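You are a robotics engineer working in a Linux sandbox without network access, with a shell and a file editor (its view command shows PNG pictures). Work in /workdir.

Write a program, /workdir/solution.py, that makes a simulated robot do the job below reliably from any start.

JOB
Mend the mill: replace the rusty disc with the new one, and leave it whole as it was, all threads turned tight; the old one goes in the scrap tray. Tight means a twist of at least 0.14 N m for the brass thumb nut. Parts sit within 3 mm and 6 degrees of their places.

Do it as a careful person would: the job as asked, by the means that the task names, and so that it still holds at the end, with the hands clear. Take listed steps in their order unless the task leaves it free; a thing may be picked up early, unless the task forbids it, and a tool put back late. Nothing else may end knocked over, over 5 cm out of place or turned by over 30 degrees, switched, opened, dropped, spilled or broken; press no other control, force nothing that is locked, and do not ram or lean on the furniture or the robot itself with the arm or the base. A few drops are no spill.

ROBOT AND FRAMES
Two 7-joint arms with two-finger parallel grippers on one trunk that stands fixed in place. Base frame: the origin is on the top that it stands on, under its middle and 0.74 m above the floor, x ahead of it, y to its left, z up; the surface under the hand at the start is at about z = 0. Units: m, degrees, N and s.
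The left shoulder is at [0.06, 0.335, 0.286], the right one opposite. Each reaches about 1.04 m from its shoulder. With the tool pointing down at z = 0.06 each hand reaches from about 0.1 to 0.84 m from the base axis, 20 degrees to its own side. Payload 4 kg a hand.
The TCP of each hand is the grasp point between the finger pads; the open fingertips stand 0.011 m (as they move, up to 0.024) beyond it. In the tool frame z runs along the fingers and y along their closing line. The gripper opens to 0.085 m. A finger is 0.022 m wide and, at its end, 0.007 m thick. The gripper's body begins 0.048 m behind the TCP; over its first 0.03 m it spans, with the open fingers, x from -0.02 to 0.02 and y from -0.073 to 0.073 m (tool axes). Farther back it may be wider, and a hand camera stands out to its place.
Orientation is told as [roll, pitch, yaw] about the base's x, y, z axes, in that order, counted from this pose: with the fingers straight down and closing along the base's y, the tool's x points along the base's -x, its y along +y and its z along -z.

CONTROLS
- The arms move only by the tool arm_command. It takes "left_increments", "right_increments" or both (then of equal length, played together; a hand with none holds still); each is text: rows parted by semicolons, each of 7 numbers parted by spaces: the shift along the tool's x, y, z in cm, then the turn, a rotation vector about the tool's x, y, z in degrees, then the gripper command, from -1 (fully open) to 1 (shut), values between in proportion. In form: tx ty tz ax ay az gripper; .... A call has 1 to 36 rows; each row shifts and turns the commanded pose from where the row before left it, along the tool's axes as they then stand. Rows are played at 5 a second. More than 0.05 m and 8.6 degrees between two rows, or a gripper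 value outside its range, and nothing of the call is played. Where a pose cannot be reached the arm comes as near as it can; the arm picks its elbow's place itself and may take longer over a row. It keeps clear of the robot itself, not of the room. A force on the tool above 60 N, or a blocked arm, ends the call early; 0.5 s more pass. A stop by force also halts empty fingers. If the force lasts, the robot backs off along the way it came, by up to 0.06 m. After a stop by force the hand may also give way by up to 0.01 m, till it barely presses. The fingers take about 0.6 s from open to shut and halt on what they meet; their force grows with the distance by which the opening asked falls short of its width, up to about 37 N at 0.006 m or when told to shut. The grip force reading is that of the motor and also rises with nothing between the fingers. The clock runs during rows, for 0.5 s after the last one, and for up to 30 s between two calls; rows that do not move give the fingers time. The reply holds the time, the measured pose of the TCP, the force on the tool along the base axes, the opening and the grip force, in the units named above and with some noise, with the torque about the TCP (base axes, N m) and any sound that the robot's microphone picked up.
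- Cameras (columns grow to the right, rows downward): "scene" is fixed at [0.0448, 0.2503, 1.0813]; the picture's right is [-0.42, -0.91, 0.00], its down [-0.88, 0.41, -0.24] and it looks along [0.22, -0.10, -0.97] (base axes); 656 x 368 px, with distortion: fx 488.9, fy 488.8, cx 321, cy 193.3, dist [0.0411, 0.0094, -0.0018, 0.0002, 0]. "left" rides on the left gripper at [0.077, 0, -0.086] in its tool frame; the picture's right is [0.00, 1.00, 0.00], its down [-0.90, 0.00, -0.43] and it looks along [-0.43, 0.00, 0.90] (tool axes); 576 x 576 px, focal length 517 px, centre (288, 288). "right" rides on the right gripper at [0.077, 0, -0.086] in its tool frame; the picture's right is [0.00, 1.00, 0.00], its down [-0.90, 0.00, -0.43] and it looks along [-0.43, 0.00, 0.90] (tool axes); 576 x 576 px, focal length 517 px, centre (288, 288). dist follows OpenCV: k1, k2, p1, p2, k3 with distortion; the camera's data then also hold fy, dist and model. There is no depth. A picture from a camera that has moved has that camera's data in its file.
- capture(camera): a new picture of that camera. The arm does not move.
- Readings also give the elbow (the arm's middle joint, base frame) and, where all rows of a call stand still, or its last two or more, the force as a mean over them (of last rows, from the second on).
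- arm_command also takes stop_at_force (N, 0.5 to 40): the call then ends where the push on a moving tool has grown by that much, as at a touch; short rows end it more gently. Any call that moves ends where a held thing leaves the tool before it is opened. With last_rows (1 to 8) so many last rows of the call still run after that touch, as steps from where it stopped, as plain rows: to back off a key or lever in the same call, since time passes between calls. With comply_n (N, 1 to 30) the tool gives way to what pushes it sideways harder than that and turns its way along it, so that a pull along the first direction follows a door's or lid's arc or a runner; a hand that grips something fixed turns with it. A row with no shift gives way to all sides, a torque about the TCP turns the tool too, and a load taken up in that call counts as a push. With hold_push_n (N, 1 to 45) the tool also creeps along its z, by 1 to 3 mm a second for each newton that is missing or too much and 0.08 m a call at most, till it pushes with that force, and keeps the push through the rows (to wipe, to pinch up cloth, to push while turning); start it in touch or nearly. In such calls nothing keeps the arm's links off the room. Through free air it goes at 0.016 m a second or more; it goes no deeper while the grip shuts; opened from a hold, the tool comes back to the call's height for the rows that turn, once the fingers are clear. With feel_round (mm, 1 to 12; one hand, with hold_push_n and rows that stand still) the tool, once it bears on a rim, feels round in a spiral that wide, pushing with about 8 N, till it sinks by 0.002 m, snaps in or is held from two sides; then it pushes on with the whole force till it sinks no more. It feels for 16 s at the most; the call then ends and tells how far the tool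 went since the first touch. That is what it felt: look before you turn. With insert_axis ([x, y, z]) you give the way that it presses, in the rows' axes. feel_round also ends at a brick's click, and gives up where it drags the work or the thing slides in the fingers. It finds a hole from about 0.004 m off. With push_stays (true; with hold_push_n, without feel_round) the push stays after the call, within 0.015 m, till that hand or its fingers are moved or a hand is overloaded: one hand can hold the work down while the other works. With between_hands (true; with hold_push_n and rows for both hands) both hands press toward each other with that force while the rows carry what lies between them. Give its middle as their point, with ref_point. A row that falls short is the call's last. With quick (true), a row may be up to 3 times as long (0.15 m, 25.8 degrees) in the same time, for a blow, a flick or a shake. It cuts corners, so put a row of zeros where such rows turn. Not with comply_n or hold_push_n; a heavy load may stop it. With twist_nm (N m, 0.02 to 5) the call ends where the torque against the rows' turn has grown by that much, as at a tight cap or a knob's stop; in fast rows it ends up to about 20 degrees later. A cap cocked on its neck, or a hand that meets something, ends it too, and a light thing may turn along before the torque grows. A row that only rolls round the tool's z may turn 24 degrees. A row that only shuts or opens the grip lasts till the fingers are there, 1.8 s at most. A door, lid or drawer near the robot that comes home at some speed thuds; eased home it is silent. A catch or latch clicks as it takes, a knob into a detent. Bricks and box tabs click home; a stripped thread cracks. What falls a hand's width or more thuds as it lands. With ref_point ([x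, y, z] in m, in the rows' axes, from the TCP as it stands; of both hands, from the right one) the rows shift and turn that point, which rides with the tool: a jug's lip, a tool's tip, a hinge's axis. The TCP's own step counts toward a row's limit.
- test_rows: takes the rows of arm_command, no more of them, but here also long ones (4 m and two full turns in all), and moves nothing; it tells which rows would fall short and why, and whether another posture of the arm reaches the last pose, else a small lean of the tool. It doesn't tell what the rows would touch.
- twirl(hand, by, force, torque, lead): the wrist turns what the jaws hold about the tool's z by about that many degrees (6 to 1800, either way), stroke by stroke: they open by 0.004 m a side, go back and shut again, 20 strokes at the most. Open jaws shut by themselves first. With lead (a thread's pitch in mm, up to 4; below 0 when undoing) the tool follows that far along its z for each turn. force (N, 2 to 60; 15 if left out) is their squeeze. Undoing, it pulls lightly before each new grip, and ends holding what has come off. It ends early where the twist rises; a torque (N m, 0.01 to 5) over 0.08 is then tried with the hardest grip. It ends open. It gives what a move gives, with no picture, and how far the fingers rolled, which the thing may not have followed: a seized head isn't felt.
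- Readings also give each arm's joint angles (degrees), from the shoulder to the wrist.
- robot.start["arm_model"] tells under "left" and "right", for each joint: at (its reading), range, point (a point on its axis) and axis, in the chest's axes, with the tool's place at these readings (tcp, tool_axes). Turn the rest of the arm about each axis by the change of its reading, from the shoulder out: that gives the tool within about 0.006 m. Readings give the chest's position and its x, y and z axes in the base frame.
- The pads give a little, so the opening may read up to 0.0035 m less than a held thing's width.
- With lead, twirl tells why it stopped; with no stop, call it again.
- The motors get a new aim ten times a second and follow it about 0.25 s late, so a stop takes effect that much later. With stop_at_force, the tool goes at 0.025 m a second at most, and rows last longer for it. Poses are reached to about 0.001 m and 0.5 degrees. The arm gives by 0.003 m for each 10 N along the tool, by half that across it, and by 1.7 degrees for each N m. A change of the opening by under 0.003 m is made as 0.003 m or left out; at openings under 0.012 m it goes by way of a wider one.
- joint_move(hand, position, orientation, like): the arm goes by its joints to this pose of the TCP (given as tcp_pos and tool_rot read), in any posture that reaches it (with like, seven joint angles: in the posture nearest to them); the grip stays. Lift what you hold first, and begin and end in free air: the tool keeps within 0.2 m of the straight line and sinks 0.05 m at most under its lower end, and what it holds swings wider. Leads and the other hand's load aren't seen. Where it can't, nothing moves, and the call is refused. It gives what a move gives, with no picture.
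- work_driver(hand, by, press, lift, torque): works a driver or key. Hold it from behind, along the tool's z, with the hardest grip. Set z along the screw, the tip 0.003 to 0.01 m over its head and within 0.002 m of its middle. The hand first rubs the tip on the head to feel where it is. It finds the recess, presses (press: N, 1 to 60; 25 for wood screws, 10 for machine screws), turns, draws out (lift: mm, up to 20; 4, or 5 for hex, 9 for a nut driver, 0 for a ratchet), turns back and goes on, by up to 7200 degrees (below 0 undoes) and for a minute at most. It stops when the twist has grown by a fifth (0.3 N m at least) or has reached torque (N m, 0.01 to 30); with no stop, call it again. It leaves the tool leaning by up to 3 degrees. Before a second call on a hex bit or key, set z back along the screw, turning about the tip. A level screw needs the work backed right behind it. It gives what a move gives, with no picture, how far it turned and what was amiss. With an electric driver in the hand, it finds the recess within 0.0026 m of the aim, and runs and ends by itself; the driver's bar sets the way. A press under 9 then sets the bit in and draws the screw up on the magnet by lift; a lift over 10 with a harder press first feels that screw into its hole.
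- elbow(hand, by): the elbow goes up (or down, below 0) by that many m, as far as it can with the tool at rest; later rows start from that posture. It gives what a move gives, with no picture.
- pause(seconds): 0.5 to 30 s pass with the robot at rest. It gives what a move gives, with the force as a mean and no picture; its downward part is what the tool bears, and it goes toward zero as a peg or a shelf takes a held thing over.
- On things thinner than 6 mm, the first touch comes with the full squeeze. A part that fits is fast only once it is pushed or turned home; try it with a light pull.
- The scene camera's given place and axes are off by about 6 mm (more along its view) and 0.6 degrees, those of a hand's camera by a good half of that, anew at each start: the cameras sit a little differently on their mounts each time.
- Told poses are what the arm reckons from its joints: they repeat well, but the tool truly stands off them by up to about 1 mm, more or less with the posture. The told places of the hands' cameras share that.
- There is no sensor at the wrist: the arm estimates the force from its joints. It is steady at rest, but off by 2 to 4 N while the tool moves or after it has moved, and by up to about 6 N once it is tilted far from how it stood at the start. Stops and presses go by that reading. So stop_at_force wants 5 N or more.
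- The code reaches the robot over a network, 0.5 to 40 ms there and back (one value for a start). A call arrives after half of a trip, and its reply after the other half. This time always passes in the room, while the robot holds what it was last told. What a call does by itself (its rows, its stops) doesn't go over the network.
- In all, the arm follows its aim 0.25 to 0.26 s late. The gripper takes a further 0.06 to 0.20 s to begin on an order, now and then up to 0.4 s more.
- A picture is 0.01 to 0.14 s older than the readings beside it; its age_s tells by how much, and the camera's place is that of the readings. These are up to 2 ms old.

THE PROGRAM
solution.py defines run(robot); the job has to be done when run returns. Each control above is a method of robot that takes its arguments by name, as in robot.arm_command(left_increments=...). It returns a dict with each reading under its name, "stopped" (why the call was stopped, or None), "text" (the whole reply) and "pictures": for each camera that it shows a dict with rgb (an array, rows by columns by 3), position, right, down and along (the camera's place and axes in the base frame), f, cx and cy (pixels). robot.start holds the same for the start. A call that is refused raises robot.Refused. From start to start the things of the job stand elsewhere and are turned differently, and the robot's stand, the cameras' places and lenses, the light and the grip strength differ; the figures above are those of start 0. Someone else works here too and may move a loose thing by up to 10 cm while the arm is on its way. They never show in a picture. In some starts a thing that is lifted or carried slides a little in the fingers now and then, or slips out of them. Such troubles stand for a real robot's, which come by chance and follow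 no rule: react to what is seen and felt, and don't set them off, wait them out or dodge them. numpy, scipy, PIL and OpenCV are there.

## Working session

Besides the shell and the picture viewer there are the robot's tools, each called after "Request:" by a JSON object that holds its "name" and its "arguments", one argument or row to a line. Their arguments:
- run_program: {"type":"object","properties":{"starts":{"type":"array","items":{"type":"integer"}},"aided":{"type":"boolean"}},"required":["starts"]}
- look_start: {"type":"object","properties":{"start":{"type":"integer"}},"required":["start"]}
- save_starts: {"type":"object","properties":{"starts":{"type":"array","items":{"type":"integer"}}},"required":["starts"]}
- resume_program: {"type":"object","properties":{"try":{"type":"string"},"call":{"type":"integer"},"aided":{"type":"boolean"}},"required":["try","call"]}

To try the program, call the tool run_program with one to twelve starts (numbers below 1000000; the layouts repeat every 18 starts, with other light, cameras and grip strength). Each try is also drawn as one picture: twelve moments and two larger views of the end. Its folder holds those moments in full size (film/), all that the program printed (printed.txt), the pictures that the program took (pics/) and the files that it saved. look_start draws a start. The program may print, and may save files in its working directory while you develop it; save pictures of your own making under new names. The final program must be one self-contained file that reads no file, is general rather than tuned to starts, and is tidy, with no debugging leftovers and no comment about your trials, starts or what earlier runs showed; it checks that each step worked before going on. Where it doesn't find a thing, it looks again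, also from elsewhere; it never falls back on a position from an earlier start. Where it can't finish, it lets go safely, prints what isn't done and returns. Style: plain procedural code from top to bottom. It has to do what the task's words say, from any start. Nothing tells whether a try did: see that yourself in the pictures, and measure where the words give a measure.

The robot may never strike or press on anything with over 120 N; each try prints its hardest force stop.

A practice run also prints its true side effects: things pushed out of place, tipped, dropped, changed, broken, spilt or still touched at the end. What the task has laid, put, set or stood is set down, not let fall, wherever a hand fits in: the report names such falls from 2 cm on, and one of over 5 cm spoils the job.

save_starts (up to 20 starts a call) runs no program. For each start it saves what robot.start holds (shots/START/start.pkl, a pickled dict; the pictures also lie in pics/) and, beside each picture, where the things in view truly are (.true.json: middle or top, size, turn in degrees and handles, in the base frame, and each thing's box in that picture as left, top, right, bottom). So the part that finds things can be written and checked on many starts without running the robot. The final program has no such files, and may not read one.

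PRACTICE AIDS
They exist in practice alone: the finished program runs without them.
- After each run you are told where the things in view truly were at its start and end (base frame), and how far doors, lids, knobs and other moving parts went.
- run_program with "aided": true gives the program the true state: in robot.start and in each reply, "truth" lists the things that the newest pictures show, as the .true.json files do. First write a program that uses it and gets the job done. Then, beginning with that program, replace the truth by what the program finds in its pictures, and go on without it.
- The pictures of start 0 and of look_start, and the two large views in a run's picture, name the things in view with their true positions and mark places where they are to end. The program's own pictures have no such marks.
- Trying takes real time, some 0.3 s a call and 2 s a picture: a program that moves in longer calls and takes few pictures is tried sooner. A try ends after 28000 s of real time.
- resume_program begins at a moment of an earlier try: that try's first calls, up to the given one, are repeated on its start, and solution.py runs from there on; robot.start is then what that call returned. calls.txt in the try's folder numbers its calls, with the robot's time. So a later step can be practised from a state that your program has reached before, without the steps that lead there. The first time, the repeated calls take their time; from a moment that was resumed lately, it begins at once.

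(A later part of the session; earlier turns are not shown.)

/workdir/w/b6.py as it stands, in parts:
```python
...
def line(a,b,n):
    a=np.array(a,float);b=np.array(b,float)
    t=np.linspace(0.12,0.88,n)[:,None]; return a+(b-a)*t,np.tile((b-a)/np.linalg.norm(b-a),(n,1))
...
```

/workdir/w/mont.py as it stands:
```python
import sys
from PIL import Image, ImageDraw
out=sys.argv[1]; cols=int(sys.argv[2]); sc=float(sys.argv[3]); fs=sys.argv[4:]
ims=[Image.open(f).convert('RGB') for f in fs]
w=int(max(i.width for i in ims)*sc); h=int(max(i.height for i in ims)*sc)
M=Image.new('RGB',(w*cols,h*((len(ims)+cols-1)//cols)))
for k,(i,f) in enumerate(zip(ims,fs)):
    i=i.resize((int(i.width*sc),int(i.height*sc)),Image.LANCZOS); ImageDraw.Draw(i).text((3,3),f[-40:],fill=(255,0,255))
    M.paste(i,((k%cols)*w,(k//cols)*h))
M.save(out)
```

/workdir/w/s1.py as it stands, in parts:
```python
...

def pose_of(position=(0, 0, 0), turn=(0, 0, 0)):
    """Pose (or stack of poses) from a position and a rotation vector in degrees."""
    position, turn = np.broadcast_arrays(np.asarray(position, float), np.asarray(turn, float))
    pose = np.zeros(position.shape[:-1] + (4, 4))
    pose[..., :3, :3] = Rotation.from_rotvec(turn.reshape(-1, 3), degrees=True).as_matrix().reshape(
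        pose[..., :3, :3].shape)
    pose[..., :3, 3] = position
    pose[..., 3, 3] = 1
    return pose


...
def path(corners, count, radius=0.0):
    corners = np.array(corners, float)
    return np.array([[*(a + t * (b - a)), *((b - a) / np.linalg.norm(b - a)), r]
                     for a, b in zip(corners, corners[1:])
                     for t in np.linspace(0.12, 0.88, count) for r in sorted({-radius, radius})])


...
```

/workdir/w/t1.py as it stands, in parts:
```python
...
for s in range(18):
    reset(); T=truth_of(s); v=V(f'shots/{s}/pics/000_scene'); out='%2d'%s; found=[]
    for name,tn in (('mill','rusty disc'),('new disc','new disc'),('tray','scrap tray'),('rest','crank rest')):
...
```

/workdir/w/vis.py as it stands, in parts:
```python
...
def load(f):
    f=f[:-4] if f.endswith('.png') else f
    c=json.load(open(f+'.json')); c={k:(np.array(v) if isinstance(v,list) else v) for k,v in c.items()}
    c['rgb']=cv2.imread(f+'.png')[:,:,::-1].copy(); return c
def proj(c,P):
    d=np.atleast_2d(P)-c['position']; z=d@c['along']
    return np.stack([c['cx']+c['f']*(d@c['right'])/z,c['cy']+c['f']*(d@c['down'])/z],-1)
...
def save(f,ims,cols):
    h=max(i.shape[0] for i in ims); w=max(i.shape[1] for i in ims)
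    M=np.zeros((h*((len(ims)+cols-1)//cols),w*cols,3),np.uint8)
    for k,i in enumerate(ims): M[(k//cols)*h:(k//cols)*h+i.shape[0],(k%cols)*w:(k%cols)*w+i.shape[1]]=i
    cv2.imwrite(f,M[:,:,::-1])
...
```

Request:
{"name": "run_program", "arguments": {
  "starts": [0],
  "aided": true
}}

```text
start 0: the program ran to its end; ended at 104 s after 52 calls; force stops 0; side effects: none; picture: runs/015_start0/film.png
truly, at the start (base frame, m): food mill bowl middle [0.274, 0.275, 0.059], turned -95.0 degrees; new disc middle [0.348, 0.004, 0.025], turned 13.0 degrees; mill crank middle [0.264, 0.218, 0.098], turned -95.0 degrees; brass thumb nut middle [0.265, 0.231, 0.116], turned -95.0 degrees; rusty disc middle [0.265, 0.231, 0.075], turned -95.0 degrees; scrap tray top [0.31, -0.18, 0.004], turned -90.0 degrees; crank rest middle [0.32, 0.495, 0.03], turned -90.0 degrees; leaflet middle [0.596, 0.288, 0.133], turned -98.0 degrees; scrap tray middle [0.31, -0.18, 0.011], turned -90.0 degrees
truly, at the end (base frame, m): food mill bowl middle [0.274, 0.275, 0.059], turned -95.0 degrees; new disc middle [0.348, 0.004, 0.025], turned 13.0 degrees; mill crank middle [0.264, 0.218, 0.098], turned -95.0 degrees; brass thumb nut middle [0.265, 0.231, 0.116], turned -95.0 degrees; rusty disc middle [0.265, 0.231, 0.075], turned -95.0 degrees; scrap tray top [0.31, -0.18, 0.004], turned -90.0 degrees; leaflet middle [0.596, 0.288, 0.133], turned -98.0 degrees; scrap tray middle [0.31, -0.18, 0.011], turned -90.0 degrees
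.1] F [-2.8, -0.8, 2.2] w 0.0851 q [-93, 7, -121, 125, 7, 58, -4] 
  71.0         [38] picture left
  74.6         [39] arm_c l 15  [266.7, 230.5, 229.6] [-0.1, 0.0, -96.8] F [-1.4, 1.2, 1.7] w 0.0851 q [-109, 5, -133, 125, 4, 58, -110] 
  74.6         [40] picture left
  74.6         - find [[view view view] mill [0.267 0.231 0.   ] 0.15] = [(264.9 230.4 0.0 y0.0 t0.0) 0.972] TRUE c(274 275 59) y-95.0 t0 z[0.0, 0.118] 
  74.6         handle [(264.9 230.4 0.0 y-95.8 t0.0) 0] TRUE c(274 275 59) y-95.0 t0 z[0.0, 0.118]
  74.6       < examine_mill  = False  
  74.6     < examine  = False  
  79.5     [41] arm_c l 17  [527.4, -41.6, 347.6] [14.2, -5.2, -109.4] F [-0.9, 2.8, 1.0] w 0.0851 q [-125, -32, -142, 62, -23, 77, -93] 
  79.5     [42] picture left
  83.7     [43] arm_c l 18  [527.0, -41.7, 347.0] [-0.3, 15.0, 140.9] F [-0.3, 2.3, 1.1] w 0.0851 q [-127, -31, -147, 62, -19, 76, 15] 
  83.7     [44] picture left
  87.9     [45] arm_c l 18  [527.1, -41.8, 347.4] [-14.1, -5.1, 31.7] F [-1.3, -1.5, -0.1] w 0.0851 q [-127, -31, -146, 62, -20, 76, 125] 
  87.9     [46] picture left
  87.9     > glimpse [[view view view] mill] 
  87.9       - find [[view] mill [0.5 0.05] 0.6] = [(563.9 -441.0 0.0 y0.0 t0.0) 0.0886] TRUE c(274 275 59) y-95.0 t0 z[0.0, 0.118] 
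  87.9       - find [[view] mill [0.5 0.05] 0.6] = [(590.4 128.1 0.0 y0.0 t0.0) 0.213] TRUE c(274 275 59) y-95.0 t0 z[0.0, 0.118] 
  87.9       - find [[view] mill [0.5 0.05] 0.6] = [(755.8 9.1 0.0 y0.0 t0.0) 0.156] TRUE c(274 275 59) y-95.0 t0 z[0.0, 0.118] 
  87.9     < glimpse  = False  
  87.9     > park [left (250.0 -350.0 0.0 y0.0 t0.0)] 
  93.7       [47] arm_c l 21  [339.8, 335.8, 329.9] [-0.1, 0.0, -179.8] F [-1.0, 2.5, 1.8] w 0.0851 q [-101, 8, -107, 104, 8, 78, -8] 
  96.9     [48] arm_c r 13  [249.8, -350.1, 359.7] [0.2, -0.3, 65.0] F [1.5, -0.3, 0.0] w 0.0851 q [5, -17, 8, 110, 2, 86, -113] 
  96.9     [49] picture right
 100.4     [50] arm_c r 15  [250.2, -349.8, 359.6] [0.1, 0.0, 175.1] F [0.8, -0.5, 1.2] w 0.0851 q [37, -21, 26, 111, 9, 88, -17] 
 100.4     [51] picture right
 103.6     [52] arm_c r 15  [250.3, -352.8, 359.0] [0.1, -0.8, -126.0] F [1.6, 0.4, 0.8] w 0.0851 q [53, -24, 34, 111, 14, 90, 31] ['the right upper arm leant on something, up to 54 N', 'hardest press of base, trunk or arm so far: 51 N', 'stops so far: 1', 'stopped in row 10 (right hand): the arm was blocked (upper arm on something outside); the commanded pose is no']
Not finished: the right hand was held up on its way.
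```

```bash
cd /workdir; grep -n "handle\|find\|calib" runs/015_start0/printed.txt | cut -c1-200 | head -20; ls runs/015_start0/pics/*png | head -14; python3 w/mont.py w/a.png 3 0.8 $(ls runs/015_start0/pics/*left.png | sed -n 2,7p)
```

```text
4:   0.0     - find [[view] mill [0.5 0.05] 0.6] = [(268.4 224.8 0.0 y0.0 t0.0) 0.906] TRUE c(274 275 59) y-95.0 t0 z[0.0, 0.118] 
7:   0.0     - find [[view] new disc [0.5 0.05] 0.6] = [(352.0 -0.1 0.0 y0.0 t0.0) 0.81] TRUE c(348 4 25) y13.0 t0 z[0.0, 0.05] 
10:   0.0     - find [[view] tray [0.5 0.05] 0.6] = [(315.3 -180.2 0.0 y-179.8 t0.0) 0.929] TRUE c(310 -180 11) y-90.0 t0 z[0.0, 0.022] 
13:   0.0     - find [[view] rest [0.5 0.05] 0.6] = [None 0] TRUE c(320 495 30) y-90.0 t0 z[0.0, 0.06] 
24:  17.2     - find [[view] rest [0.5 0.05] 0.6] = [None 0] TRUE c(320 495 30) y-90.0 t0 z[0.0, 0.06] 
25:  17.2     - find [[view] rest [0.5 0.05] 0.6] = [(322.8 493.8 0.0 y89.6 t0.0) 0.754] TRUE c(320 495 30) y-90.0 t0 z[0.0, 0.06] 
26:  17.2     - find [[view] rest [0.5 0.05] 0.6] = [(319.3 491.9 0.0 y-90.1 t0.0) 0.762] TRUE c(320 495 30) y-90.0 t0 z[0.0, 0.06] 
37:  27.1         - calibrate [[view view view] arr(11200, 4, 4)] = True [ 1.39  2.   -3.15] [-0.1  -0.15 -0.07] 
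38:  27.1         - find [[view view view] mill [0.268 0.225 0.   ] 0.15] = [(265.1 230.5 0.0 y0.0 t0.0) 0.981] TRUE c(274 275 59) y-95.0 t0 z[0.0, 0.118] 
39:  27.1         handle [(265.1 230.5 0.0 y-95.8 t0.0) 0] TRUE c(274 275 59) y-95.0 t0 z[0.0, 0.118]
44:  27.1       - find [[view] mill [0.5 0.05] 0.6] = [(463.9 189.8 0.0 y0.0 t0.0) 0.294] TRUE c(274 275 59) y-95.0 t0 z[0.0, 0.118] 
53:  39.2       - find [[view] mill [0.5 0.05] 0.6] = [(264.5 230.7 0.0 y0.0 t0.0) 0.95] TRUE c(274 275 59) y-95.0 t0 z[0.0, 0.118] 
54:  39.2       - find [[view] mill [0.5 0.05] 0.6] = [(264.6 230.3 0.0 y0.0 t0.0) 0.981] TRUE c(274 275 59) y-95.0 t0 z[0.0, 0.118] 
55:  39.2       - find [[view] mill [0.5 0.05] 0.6] = [(264.0 230.8 0.0 y0.0 t0.0) 0.988] TRUE c(274 275 59) y-95.0 t0 z[0.0, 0.118] 
65:  49.6         - find [[view view view] mill [0.264 0.231 0.   ] 0.15] = [(265.0 230.6 0.0 y0.0 t0.0) 0.937] TRUE c(274 275 59) y-95.0 t0 z[0.0, 0.118] 
66:  49.6         handle [None 0] TRUE c(274 275 59) y-95.0 t0 z[0.0, 0.118]
78:  62.7       - find [[view] mill [0.5 0.05] 0.6] = [(131.0 -321.0 0.0 y0.0 t0.0) 0.156] TRUE c(274 275 59) y-95.0 t0 z[0.0, 0.118] 
79:  62.7       - find [[view] mill [0.5 0.05] 0.6] = [(266.7 230.5 0.0 y0.0 t0.0) 1] TRUE c(274 275 59) y-95.0 t0 z[0.0, 0.118] 
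80:  62.7       - find [[view] mill [0.5 0.05] 0.6] = [(714.2 -9.1 0.0 y0.0 t0.0) 0.247] TRUE c(274 275 59) y-95.0 t0 z[0.0, 0.118] 
90:  74.6         - find [[view view view] mill [0.267 0.231 0.   ] 0.15] = [(264.9 230.4 0.0 y0.0 t0.0) 0.972] TRUE c(274 275 59) y-95.0 t0 z[0.0, 0.118] 
runs/015_start0/pics/000_left.png
runs/015_start0/pics/000_right.png
runs/015_start0/pics/000_scene.png
runs/015_start0/pics/001_scene.png
runs/015_start0/pics/005_left.png
runs/015_start0/pics/008_left.png
runs/015_start0/pics/010_left.png
runs/015_start0/pics/013_left.png
runs/015_start0/pics/015_left.png
runs/015_start0/pics/018_left.png
runs/015_start0/pics/019_scene.png
runs/015_start0/pics/021_left.png
runs/015_start0/pics/024_left.png
runs/015_start0/pics/026_left.png
```

View /workdir/w/a.png

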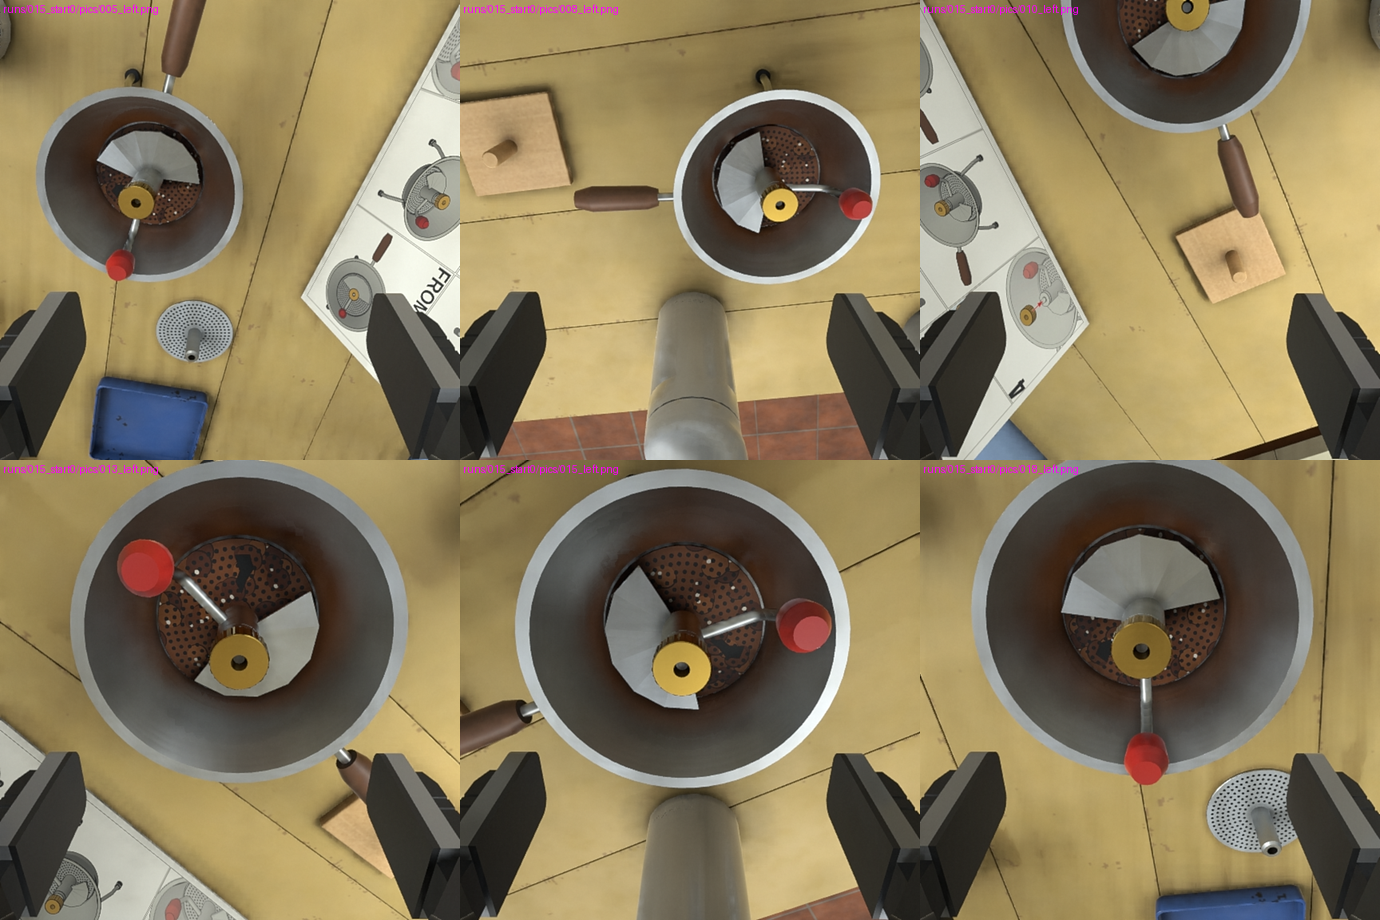

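View /workdir/runs/015_start0/film.png

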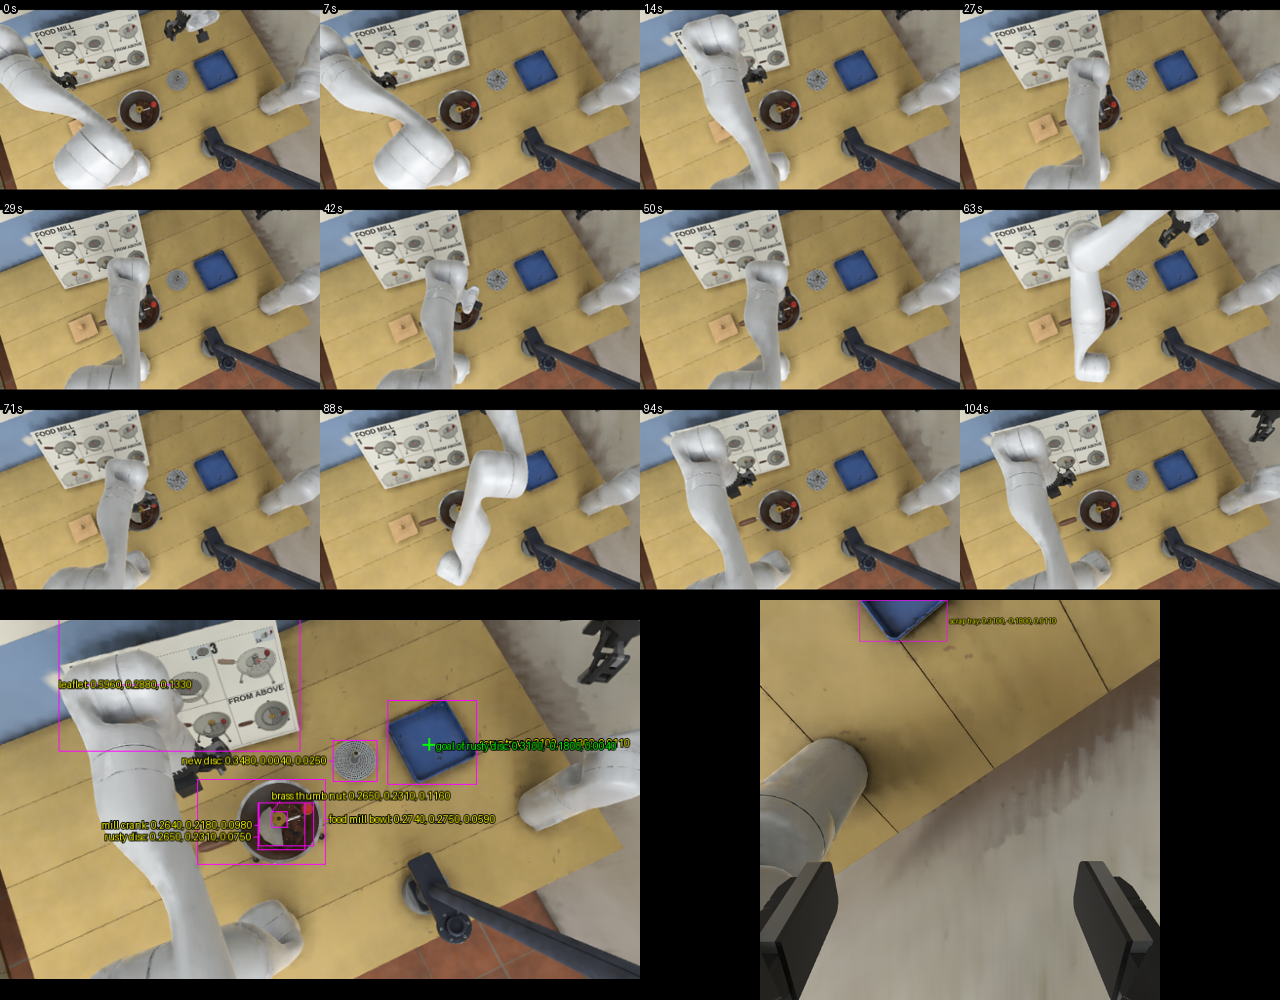

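```bash
cd /workdir; python3 - <<'E'
import sys; sys.path.insert(0,'w'); import vis, numpy as np, cv2, glob
# top-down mosaics of the three start pictures, to see table edges and walls
ims=[]
for s in (0,1,4,5,7,10,11,13):
    X,Y=np.meshgrid(np.arange(1.0,-0.2,-0.004),np.arange(0.9,-0.7,-0.004),indexing='ij'); P=np.stack([X,Y,0*X],-1).reshape(-1,3)
    c=vis.load(f'shots/{s}/pics/000_scene'); uv=vis.proj(c,P).reshape(*X.shape,2).astype(np.float32)
    im=cv2.remap(c['rgb'],uv,None,cv2.INTER_LINEAR)
    for y in (-0.5,-0.4,0.5): cv2.line(im,(int((0.9-y)/.004),0),(int((0.9-y)/.004),299),(255,0,255),1)
    cv2.putText(im,str(s),(5,20),0,0.7,(0,255,0),2); ims.append(im)
vis.save('w/a.png',ims,4)
fs=sorted(glob.glob('runs/015_start0/pics/*right.png')); print(fs)
ims=[]
for f in fs[1:]:
    c=vis.load(f); d=(P-c['position'])@c['along']; uv=vis.proj(c,P); uv[d<0]=-5; im=cv2.remap(c['rgb'],uv.reshape(*X.shape,2).astype(np.float32),None,cv2.INTER_LINEAR)
    for y in (-0.5,-0.4,0.5): cv2.line(im,(int((0.9-y)/.004),0),(int((0.9-y)/.004),299),(255,0,255),1)
    ims.append(im)
a=cv2.imread('w/a.png'); b=np.hstack(ims+[0*ims[0]]*(4-len(ims)))[:,:,::-1]; cv2.imwrite('w/a.png',np.vstack([a,b]))
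E
```

```text
['runs/015_start0/pics/000_right.png', 'runs/015_start0/pics/062_right.png', 'runs/015_start0/pics/065_right.png']
```

View /workdir/w/a.png

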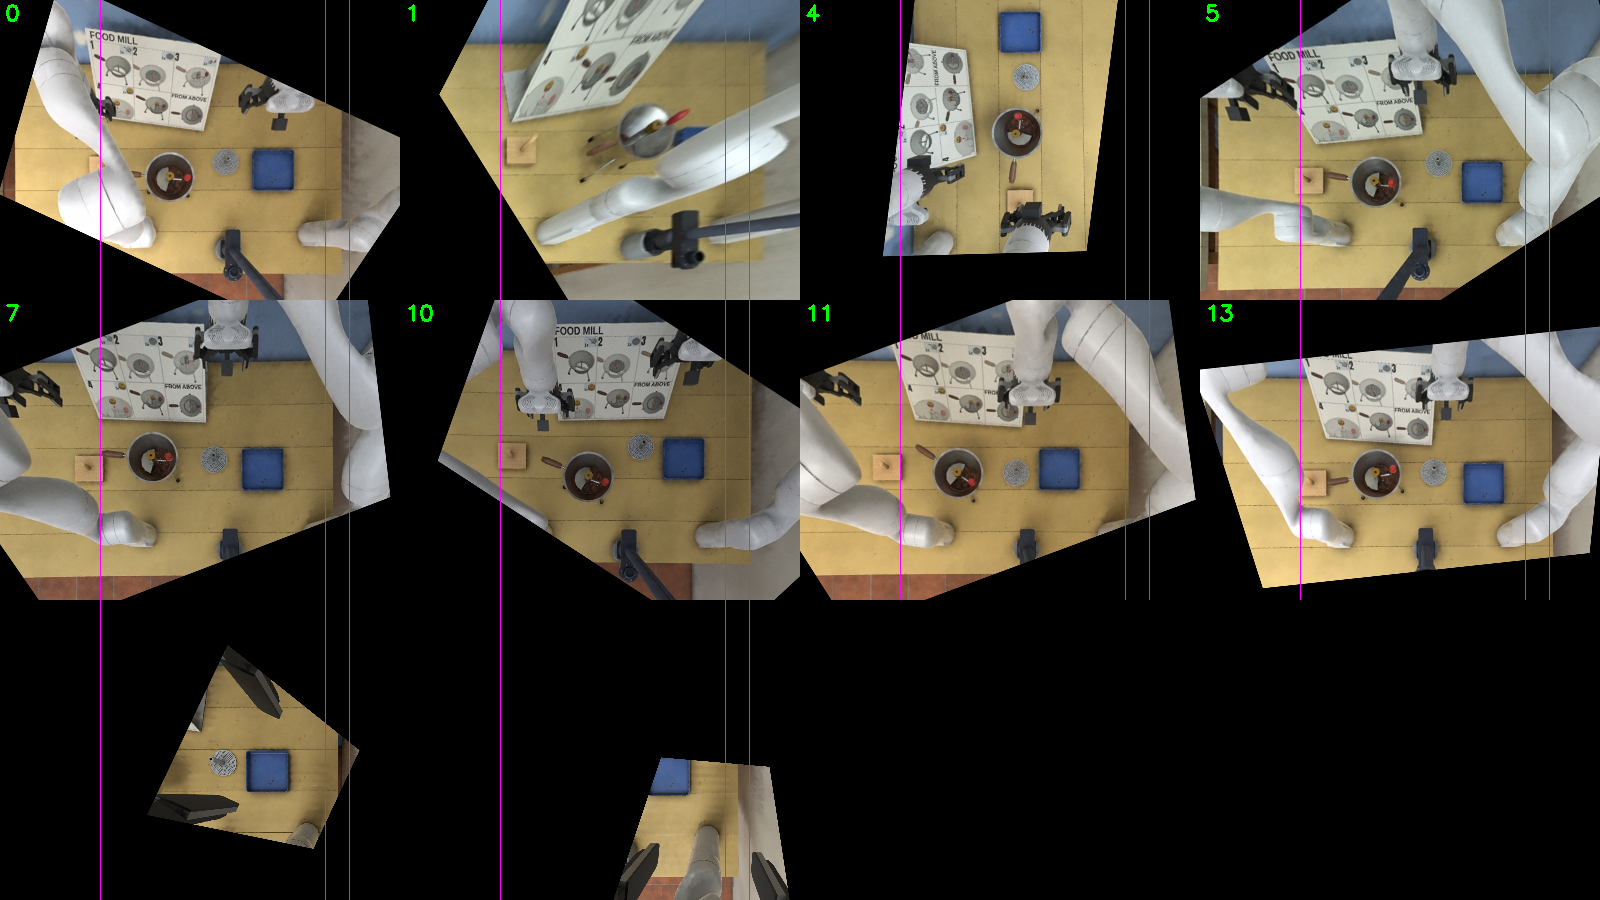

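```bash
cd /workdir; wc -l w/s1.py w/s2.py w/s3.py w/dbg.py; cat w/s1.py
```

```text
  410 w/s1.py
  289 w/s2.py
  485 w/s3.py
   66 w/dbg.py
 1250 total
"""Mend the food mill: swap its rusty disc for the new one and screw it together again.

Poses are 4 x 4 matrices in the base frame. A part's own frame has its origin at the
foot of its bore and z up the bore; the crank's x points to its knob.
"""
import cv2
import numpy as np
from scipy.spatial import cKDTree
from scipy.spatial.transform import Rotation

MM = 0.001
UP = np.array([0.0, 0.0, 1.0])
RANDOM = np.random.default_rng(0)

# What is known so far: the robot, its last reply and where the things are.
STATE = {}


class Trouble(Exception):
    """A step did not work out, but can be tried again."""


class Stuck(Exception):
    """The job cannot be finished."""


# ---------------------------------------------------------------- poses

def pose_of(position=(0, 0, 0), turn=(0, 0, 0)):
    """Pose (or stack of poses) from a position and a rotation vector in degrees."""
    position, turn = np.broadcast_arrays(np.asarray(position, float), np.asarray(turn, float))
    pose = np.zeros(position.shape[:-1] + (4, 4))
    pose[..., :3, :3] = Rotation.from_rotvec(turn.reshape(-1, 3), degrees=True).as_matrix().reshape(
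        pose[..., :3, :3].shape)
    pose[..., :3, 3] = position
    pose[..., 3, 3] = 1
    return pose


def standing(place, z=0.0, yaw=0.0):
    return pose_of([place[0], place[1], z], [0, 0, yaw])


def nudged(pose, shift=(0, 0, 0), turn=(0, 0, 0)):
    """The pose shifted along, and turned about, the base axes through its own origin."""
    change = pose_of(shift, turn)
    result = change @ pose
    result[..., :3, 3] = pose[..., :3, 3] + change[..., :3, 3]
    return result


def outward(pose, points):
    return points @ np.swapaxes(pose[..., :3, :3], -1, -2) + pose[..., None, :3, 3]


def inward(pose, points):
    return (points - pose[..., None, :3, 3]) @ pose[..., :3, :3]


def heading(vector):
    return np.degrees(np.arctan2(vector[..., 1], vector[..., 0]))


def towards(angle):
    return np.array([np.cos(np.radians(angle)), np.sin(np.radians(angle)), 0.0])


def wrapped(angle, middle=0.0):
    return middle + (angle - middle + 180) % 360 - 180


def tilt_of(pose):
    return np.degrees(np.arccos(np.clip(pose[..., 2, 2], -1, 1)))


def apart(a, b):
    """Level distance between two poses."""
    return np.linalg.norm(a[:2, 3] - b[:2, 3])


# ---------------------------------------------------------------- shapes, in mm
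# An edge point is a row: place, direction, radius. With a radius it stands for the side
# of a round rod, wherever the camera sees that side.

def ring(z, radius, count, x=0.0):
    a = np.linspace(0, 2 * np.pi, count, endpoint=False)
    return np.column_stack([x + radius * np.cos(a), radius * np.sin(a), z + 0 * a,
                            -np.sin(a), np.cos(a), 0 * a, 0 * a])


def path(corners, count, radius=0.0):
    corners = np.array(corners, float)
    return np.array([[*(a + t * (b - a)), *((b - a) / np.linalg.norm(b - a)), r]
                     for a, b in zip(corners, corners[1:])
                     for t in np.linspace(0.12, 0.88, count) for r in sorted({-radius, radius})])


def oblong(z, x, y, count):
    return path([(x, y, z), (-x, y, z), (-x, -y, z), (x, -y, z), (x, y, z)], count)


def upright_rod(low, high, radius, count, x=0.0):
    return path([(x, 0, low), (x, 0, high)], count, radius)


def shape(grain, edges, colours, solids=(), bulk=()):
    """grain: the coarsest useful resolution. solids: upright cylinders (x, low, high, radius)."""
    skin = [ring(z, r, int(r) + 8, x) for x, low, high, r in solids
            for z in np.linspace(low, high, int(high - low) // 6 + 2)]
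    return {'grain': grain * MM,
            'edges': np.vstack(edges) * [MM, MM, MM, 1, 1, 1, MM],
            'colours': {name: np.vstack(rows)[:, :3] * MM for name, rows in colours.items()},
            'solids': np.array(solids).reshape(-1, 4) * MM,
            'skin': np.vstack([*skin, *bulk, *edges])[:, :3] * MM}


def disc_shape(colour):
    return shape(6, [ring(2.7, 52.5, 60), ring(0, 52.5, 16), ring(50, 7.55, 20), ring(50, 4.65, 16),
                     ring(0, 4.65, 8), upright_rod(5, 48, 8.8, 5)],
                 {colour: [ring(2, 47, 12), ring(2, 26, 6), upright_rod(10, 50, 0, 3)]},
                 [(0, 0, 2.7, 52.5), (0, 2.7, 50, 8.8)], [ring(2.7, r, r) for r in (20, 31, 42)])


BLADE = np.array([[*(49.46 * towards(a)[:2]), z]
                  for a, z in zip(np.linspace(100, 260, 7), np.linspace(4.1, 22.4, 7))])
ARM = [(13, 0, 29.3), (43, 0, 29.3), (62.3, 0, 52)]
HANDLE = [(-106, 0, 97), (-176, 0, 97)]
SHAPES = {
    'mill': shape(6, [ring(105.1, 91.2, 80), ring(104.1, 84, 80)], {'steel': [ring(104.6, 87, 24)]},
                  bulk=[ring(z, r, 70) for z, r in ((53, 55), (63, 62), (73, 68), (83, 74), (93, 79))]
                  + [ring(z, 3, 4) for z in range(58, 119, 5)] + [ring(97, 12, 8, -170)]
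                  + [path(HANDLE, 8) + [0, y, 8, 0, 0, 0, 0] for y in (-9, 9)]
                  + [ring(z, 100, 40) for z in (5, 25)]),
    'handle': shape(4, [path(HANDLE, 8, 11), path([(-92, 0, 97), (-104, 0, 97)], 4, 4)],
                    {'rust': [path(HANDLE, 6)]}),
    'nut': shape(2.5, [ring(18, 14.9, 40), ring(18, 4.2, 16), ring(4.6, 14.9, 28), ring(0, 8.8, 24),
                       ring(0, 4.4, 16), upright_rod(4.6, 18, 15, 3)],
                 {'brass': [ring(17, 11, 8), ring(5, 11, 8)]}, [(0, 4.6, 18, 14.9), (0, 0, 4.6, 8.8)]),
    'crank': shape(5, [path(BLADE, 8), *[path([c * [0.35, 0.35, 1], c], 8) for c in BLADE[::6]],
                       ring(52, 12.7, 28), ring(52, 4.9, 18), ring(0, 12.7, 12), upright_rod(22, 50, 13, 4),
                       path(ARM, 4, 3), ring(86.2, 8, 14, 62.3), ring(77, 12, 14, 62.3),
                       upright_rod(66, 77, 12, 2, 62.3)],
                   {'red': [ring(66, 7, 4, 62.3), ring(79, 7, 4, 62.3)],
                    'steel': [BLADE * [0.8, 0.8, 1], np.array([[0, 0, 25], [0, 0, 45]])]},
                   [(0, 0, 52, 12.7), (62.3, 66, 77, 12), (62.3, 56, 86.2, 8)],
                   [path(BLADE * [k, k, 1], 3) for k in (0.5, 0.75)]),
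    'old disc': disc_shape('rust'),
    'new disc': disc_shape('steel'),
    'rest': shape(5, [oblong(10.2, 55, 50, 14), ring(60, 7, 16), upright_rod(15, 58, 8, 4)],
                  {'wood': [oblong(10, 46, 41, 4)]}, [(0, 10, 60, 7)], [oblong(10, 30, 28, 6)]),
    'tray': shape(7, [oblong(21, 80, 80, 14)], {'blue': [oblong(10, 70, 70, 5)]},
                  bulk=[oblong(22, 76, 76, 20)]),
}

# Colours as ranges of log(red / green) and log(blue / green), counted from the table's.
COLOURS = {'brass': ((-0.3, -3.0), (0.3, -0.15)), 'red': ((0.5, 0.1), (3.0, 0.7)),
           'rust': ((0.15, -0.15), (0.55, 0.4)), 'steel': ((-0.3, 0.25), (-0.05, 0.62)),
           'wood': ((0.025, 0.05), (0.12, 0.17)), 'blue': ((-0.8, 0.72), (-0.33, 1.3))}


def fingertip(opening):
    """How far the fingertips stand beyond the TCP."""
    return np.interp(opening, [0.04, 0.06, 0.085], [0.0237, 0.0205, 0.011])


def hand_boxes(opening):
    """The hand as boxes (low corner, high corner) in the tool frame: pads, fingers, body, camera."""
    y, z = opening / 2, fingertip(opening)
    finger = np.array([[(-0.011, y, z - 0.04), (0.011, y + 0.008, z)],
                       [(-0.014, y + 0.004, z - 0.06), (0.014, y + 0.02, z - 0.019)],
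                       [(-0.02, y, -0.078), (0.02, min(y + 0.04, 0.073), z - 0.045)]])
    boxes = [np.sort(box * [1, side, 1], axis=0) for box in finger for side in (1, -1)]
    return np.array(boxes + [[(-0.04, -0.055, -0.3), (0.04, 0.055, -0.078)],
                             [(0.04, -0.025, -0.13), (0.105, 0.025, -0.07)]])


def box_corners(boxes):
    return np.stack([boxes[:, [i, j, k], [0, 1, 2]] for i in (0, 1) for j in (0, 1) for k in (0, 1)], 1)


# ---------------------------------------------------------------- pictures

def make_view(camera, picture):
    """A picture made ready for measuring: undistorted, with its colours and the fingers masked."""
    rgb, f = np.ascontiguousarray(picture['rgb']), picture['f']
    lens = np.array([[f, 0, picture['cx']], [0, f, picture['cy']], [0, 0, 1.0]])
    if picture.get('dist') is not None:
        true_lens = lens.copy()
        true_lens[1, 1] = picture.get('fy', f)
        rgb = cv2.undistort(rgb, true_lens, np.array(picture['dist'], float), None, lens)
    told = pose_of(picture['position'])
    told[:3, :3] = Rotation.from_matrix(
        np.column_stack([picture['right'], picture['down'], picture['along']])).as_matrix()
    view = {'camera': camera, 'told': told, 'f': f, 'middle': lens[:2, 2] - 0.5, 'maps': {},
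            'image': cv2.GaussianBlur(rgb.astype(np.float32), (0, 0), 0.7),
            'free': np.pad(np.ones(np.subtract(rgb.shape[:2], 6), np.float32), 3)}

    logs = np.log(cv2.GaussianBlur(view['image'], (0, 0), 0.8) + 4)
    tint = logs[..., [0, 2]] - logs[..., [1]]
    table = cv2.inRange(tint, (0.0, -0.6), (0.3, -0.3)) > 0
    if table.mean() > 0.2 or (table.any() and camera not in STATE['table tint']):
        STATE['table tint'][camera] = np.median(tint[table], axis=0)
    view['tint'] = (tint - STATE['table tint'].get(camera, (0.15, -0.44))).astype(np.float32)

    if camera != 'scene':
        for corners in box_corners(hand_boxes(opening_of(camera))[:6]):
            blank_out(view, outward(tool_pose(camera), corners))
    return view


def blank_out(view, points):
    """Marks the part of the picture that a body with these points covers as unusable."""
    hull = cv2.convexHull(np.int32(project(view, points)))
    cv2.fillConvexPoly(view['free'], hull, 0)
    cv2.polylines(view['free'], [hull], True, 0, 5)


def camera_pose(view):
    return view['told'] @ STATE['mount'][view['camera']]


def project(view, points):
    seen = inward(camera_pose(view), points)
    return seen[..., :2] / np.maximum(seen[..., 2:], 0.01) * view['f'] + view['middle']


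def sample(image, pixels):
    """Values of an image at an array (rows, columns, 2) of pixels."""
    return cv2.remap(image, pixels.astype(np.float32), None, cv2.INTER_LINEAR)


def hidden(points, eye, solids):
    """Which points lie behind one of the solids; points and eye are in the solids' frame."""
    sight = eye - points
    rise = np.where(abs(sight[..., 2]) < 1e-9, 1e-9, sight[..., 2])
    run = (sight[..., :2] ** 2).sum(-1) + 1e-12
    covered = np.zeros(points.shape[:-1], bool)
    for x, low, high, radius in solids:
        a, b = (low + 0.4 * MM - points[..., 2]) / rise, (high - 0.4 * MM - points[..., 2]) / rise
        first, last = np.maximum(np.minimum(a, b), 0), np.minimum(np.maximum(a, b), 1)
        offset = points[..., :2] - [x, 0]
        nearest = np.clip(-(offset * sight[..., :2]).sum(-1) / run, first, last)
        miss = ((offset + nearest[..., None] * sight[..., :2]) ** 2).sum(-1)
        covered |= (first < last) & (miss < (radius - 0.4 * MM) ** 2)
    return covered


def outline(view, name, poses):
    """A thing's edge points at each pose: places, pixels, normals, and which of them show."""
    edges = SHAPES[name]['edges']
    eye = inward(poses, camera_pose(view)[None, :3, 3])
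    along, radius = edges[:, 3:6], edges[:, 6:]
    out = eye - edges[:, :3]
    out -= (out * along).sum(-1, keepdims=True) * along
    distance = np.linalg.norm(out, axis=-1, keepdims=True) + 1e-9
    near = np.minimum(abs(radius) / distance, 1)
    local = edges[:, :3] + (radius * np.sqrt(1 - near ** 2) * np.cross(along, out)
                            + abs(radius) * near * out) / distance
    points = outward(poses, local)
    pixels = project(view, points)
    step = project(view, outward(poses, local + 0.1 * MM * along)) - pixels
    normals = step[..., ::-1] * [1, -1] / (np.linalg.norm(step, axis=-1, keepdims=True) + 1e-9)
    facing = (near[..., 0] < 0.7) & ~hidden(local, eye, SHAPES[name]['solids'])
    return points, pixels, normals, facing & (sample(view['free'], pixels) > 0.9), facing


def coarse_maps(view, name, shrink):
    """A smaller picture's edge directions (as doubled angles) and its masks of a thing's colours."""
    if (name, shrink) not in view['maps']:
        def small(image):
            return cv2.resize(image, None, fx=1 / shrink, fy=1 / shrink, interpolation=cv2.INTER_AREA)
        masks = {colour: small(view['free'] * (cv2.inRange(view['tint'], *COLOURS[colour]) > 0))
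                 for colour in SHAPES[name]['colours']}
        layers = np.dstack([small(view['image']), *(40 * mask for mask in masks.values())])
        dx, dy = (cv2.Sobel(layers, -1, *order) / 8 for order in ((1, 0), (0, 1)))
        size = np.sqrt((dx ** 2 + dy ** 2).sum(-1, keepdims=True)) + 1e-6
        angles = np.dstack([(dx ** 2 - dy ** 2).sum(-1), (2 * dx * dy).sum(-1)]) / (size * (size + 4))
        view['maps'][name, shrink] = cv2.GaussianBlur(angles, (0, 0), 0.6), masks
    return view['maps'][name, shrink]


def colour_match(view, name, poses, shrink=1):
    """How much of a thing, at each pose, shows its own colours; what is not in view counts a third."""
    shares = []
    for colour, mask in coarse_maps(view, name, shrink)[1].items():
        pixels = project(view, outward(poses, SHAPES[name]['colours'][colour]))
        unseen = 1 - sample(view['free'], pixels)
        shares.append((sample(mask, (pixels + 0.5) / shrink - 0.5) + unseen / 3).mean(-1))
    return np.mean(shares, axis=0)


def likeness(views, name, poses, grain):
    """How well each pose explains the views, judged at a resolution of `grain` metres."""
    total = np.zeros(len(poses))
    for view in views:
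        distance = np.median(np.linalg.norm(poses[:, :3, 3] - camera_pose(view)[:3, 3], axis=1))
        shrink = 2 ** int(np.clip(np.round(np.log2(0.7 * grain * view['f'] / distance)), 0, 4))
        for start in range(0, len(poses), 1000):
            some = poses[start:start + 1000]
            _, pixels, n, shown, facing = outline(view, name, some)
            angles = sample(coarse_maps(view, name, shrink)[0], (pixels + 0.5) / shrink - 0.5)
            agree = angles[..., 0] * (n[..., 0] ** 2 - n[..., 1] ** 2) + 2 * angles[..., 1] * n.prod(-1)
            total[start:start + 1000] += ((agree * shown).sum(1) / facing.sum(1).clip(20)
                                          + 0.5 * colour_match(view, name, some, shrink))
    return total / len(views)


def edge_offsets(view, pixels, normals, reach):
    """For each point the way along its normal to the best edge within reach, and whether there is one."""
    steps = np.arange(-reach - 1, reach + 1.1, 0.5)
    line = pixels[:, None] + steps[:, None] * normals[:, None]
    aside = normals[:, None, ::-1] * [1, -1]
    strips = [sample(view['image'], line + k * aside) for k in (-1, 0, 1)]
    profile = np.mean(strips, axis=0)
    across = np.linalg.norm(profile[:, 2:] - profile[:, :-2], axis=2)
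    lengthwise = np.linalg.norm(strips[2] - strips[0], axis=2)[:, 2:-2] / 2
    before, here, after = across[:, :-2], across[:, 1:-1], across[:, 2:]
    peaks = (here >= before) & (here > after) & (here > 2.5) & (here > 2 * lengthwise)
    merit = peaks * np.minimum(here, 20) * np.exp(-(steps[2:-2] / reach) ** 2)
    best = np.arange(len(pixels)), merit.argmax(1)
    fine = (before - after)[best] / np.minimum((before - 2 * here + after)[best], -1e-6) / 4
    return steps[2:-2][best[1]] + fine.clip(-0.25, 0.25), merit[best] > 0


def edge_equations(view, name, pose, reach):
    """Weighted equations that move a thing's edge points onto the edges seen, and how many fit."""
    points, pixels, normals, shown, _ = (a[0] for a in outline(view, name, pose[None]))
    offsets, found = edge_offsets(view, pixels, normals, reach)
    use = shown & found
    pull = np.column_stack([((project(view, points + 1e-5 * axis) - pixels) * normals).sum(1) / 1e-5
                            for axis in np.eye(3)])
    weight = use / np.sqrt(1 + (4 * offsets / reach) ** 2) / max(1.5, reach)
    return points, pull * weight[:, None], offsets * weight, (use & (abs(offsets) < 0.9)).sum(), shown.sum()


def by_pose(points, pull, origin):
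    """The equations' coefficients for a shift (m) and a turn (degrees) about the origin."""
    return np.hstack([pull, np.radians(np.cross(points - origin, pull))])


def refine(views, name, pose, slack, reaches=(6, 4, 3, 2, 1.5)):
    """Fits a pose to the edges. slack: how far each of its six freedoms may be off (m, degrees).

    Returns the pose and the share of the thing's visible edge points that lie on edges.
    """
    slack, moved = np.array(slack, float), np.zeros(6)
    for reach in (*reaches, reaches[-1]):
        parts = [edge_equations(view, name, pose, reach) for view in views]
        rows = np.vstack([by_pose(p[0], p[1], pose[:3, 3]) for p in parts]) * slack
        step = np.linalg.solve(rows.T @ rows + np.eye(6), rows.T @ np.hstack([p[2] for p in parts]) - moved)
        moved += step
        pose = nudged(pose, *np.split(step * slack, 2))
    return pose, sum(p[3] for p in parts) / max(sum(p[4] for p in parts), 30)


def search(views, name, poses, slack):
    """The best fit that can be grown from the given trial poses, and its quality (0 to 1)."""
    grain = SHAPES[name]['grain']
    match = np.concatenate([np.mean([colour_match(view, name, some) for view in views], axis=0)
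                            for some in np.array_split(poses, len(poses) // 20000 + 1)])
    order = np.argsort(-match)[:30000]
    poses = poses[order[match[order] > 0.36]]
    if not len(poses):
        return None, 0.0
    swing = np.degrees(1 / np.linalg.norm(SHAPES[name]['skin'], axis=1).max())
    for size in grain * np.array([1, 1, 0.7, 0.5, 0.35, 0.25]):
        best = poses[np.argsort(-likeness(views, name, poses, size))[:40]]
        spread = np.minimum(size * np.repeat([0.5, 0.7 * swing], 3), slack)
        jitter = RANDOM.normal(size=(20, len(best), 6)) * spread
        jitter[0] = 0
        poses = nudged(best, jitter[..., :3], jitter[..., 3:]).reshape(-1, 4, 4)
    fits = [refine(views, name, pose, slack) for pose in best[:40:8]]
    pose, quality = max(fits, key=lambda fit: fit[1])
    coloured = np.mean([colour_match(view, name, pose[None]) for view in views]) > 0.36
    return pose, quality * coloured


def calibrate(views, trials):
    """Finds how a hand's camera truly sits from views of the mill's rim at different wrist rolls.

    trials are trial poses of the mill. Tells whether the views agree in the end.
    """
    camera = views[0]['camera']
    seen = [search([view], 'mill', trials, [0.005, 0.005, 0.005, 0, 0, 0])[0] for view in views]
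    if any(pose is None for pose in seen):
        return False
    rows = np.vstack([np.hstack([np.eye(3, 2), -view['told'][:3, :3]]) for view in views])
    first = np.linalg.lstsq(rows, np.hstack([pose[:3, 3] for pose in seen]), rcond=None)[0]
    mill, STATE['mount'][camera] = standing(first), pose_of(first[2:])

    slack = np.array([0.01, 0.01, 0.004, 0.004, 0.005, 0.4, 0.4, 0.4])
    moved = np.zeros(8)
    for reach in (7, 5, 3, 2, 2, 1.5, 1.5):
        rows, wanted, good, shown = [], [], 0, 0
        for view in views:
            points, pull, offsets, fitting, count = edge_equations(view, 'mill', mill, reach)
            own = camera_pose(view)
            rows.append(np.hstack([pull[:, :2], -by_pose(inward(own, points), pull @ own[:3, :3], 0)]))
            wanted.append(offsets)
            good, shown = good + fitting, shown + count
        rows = np.vstack(rows) * slack
        step = np.linalg.solve(rows.T @ rows + np.eye(8), rows.T @ np.hstack(wanted) - moved)
        moved += step
        step *= slack
        mill = nudged(mill, [*step[:2], 0])
        STATE['mount'][camera] = STATE['mount'][camera] @ pose_of(step[2:5], step[5:])
    agreed = good > 0.65 * max(shown, 100)
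    if not agreed:
        STATE['mount'][camera] = np.eye(4)
    return agreed
```

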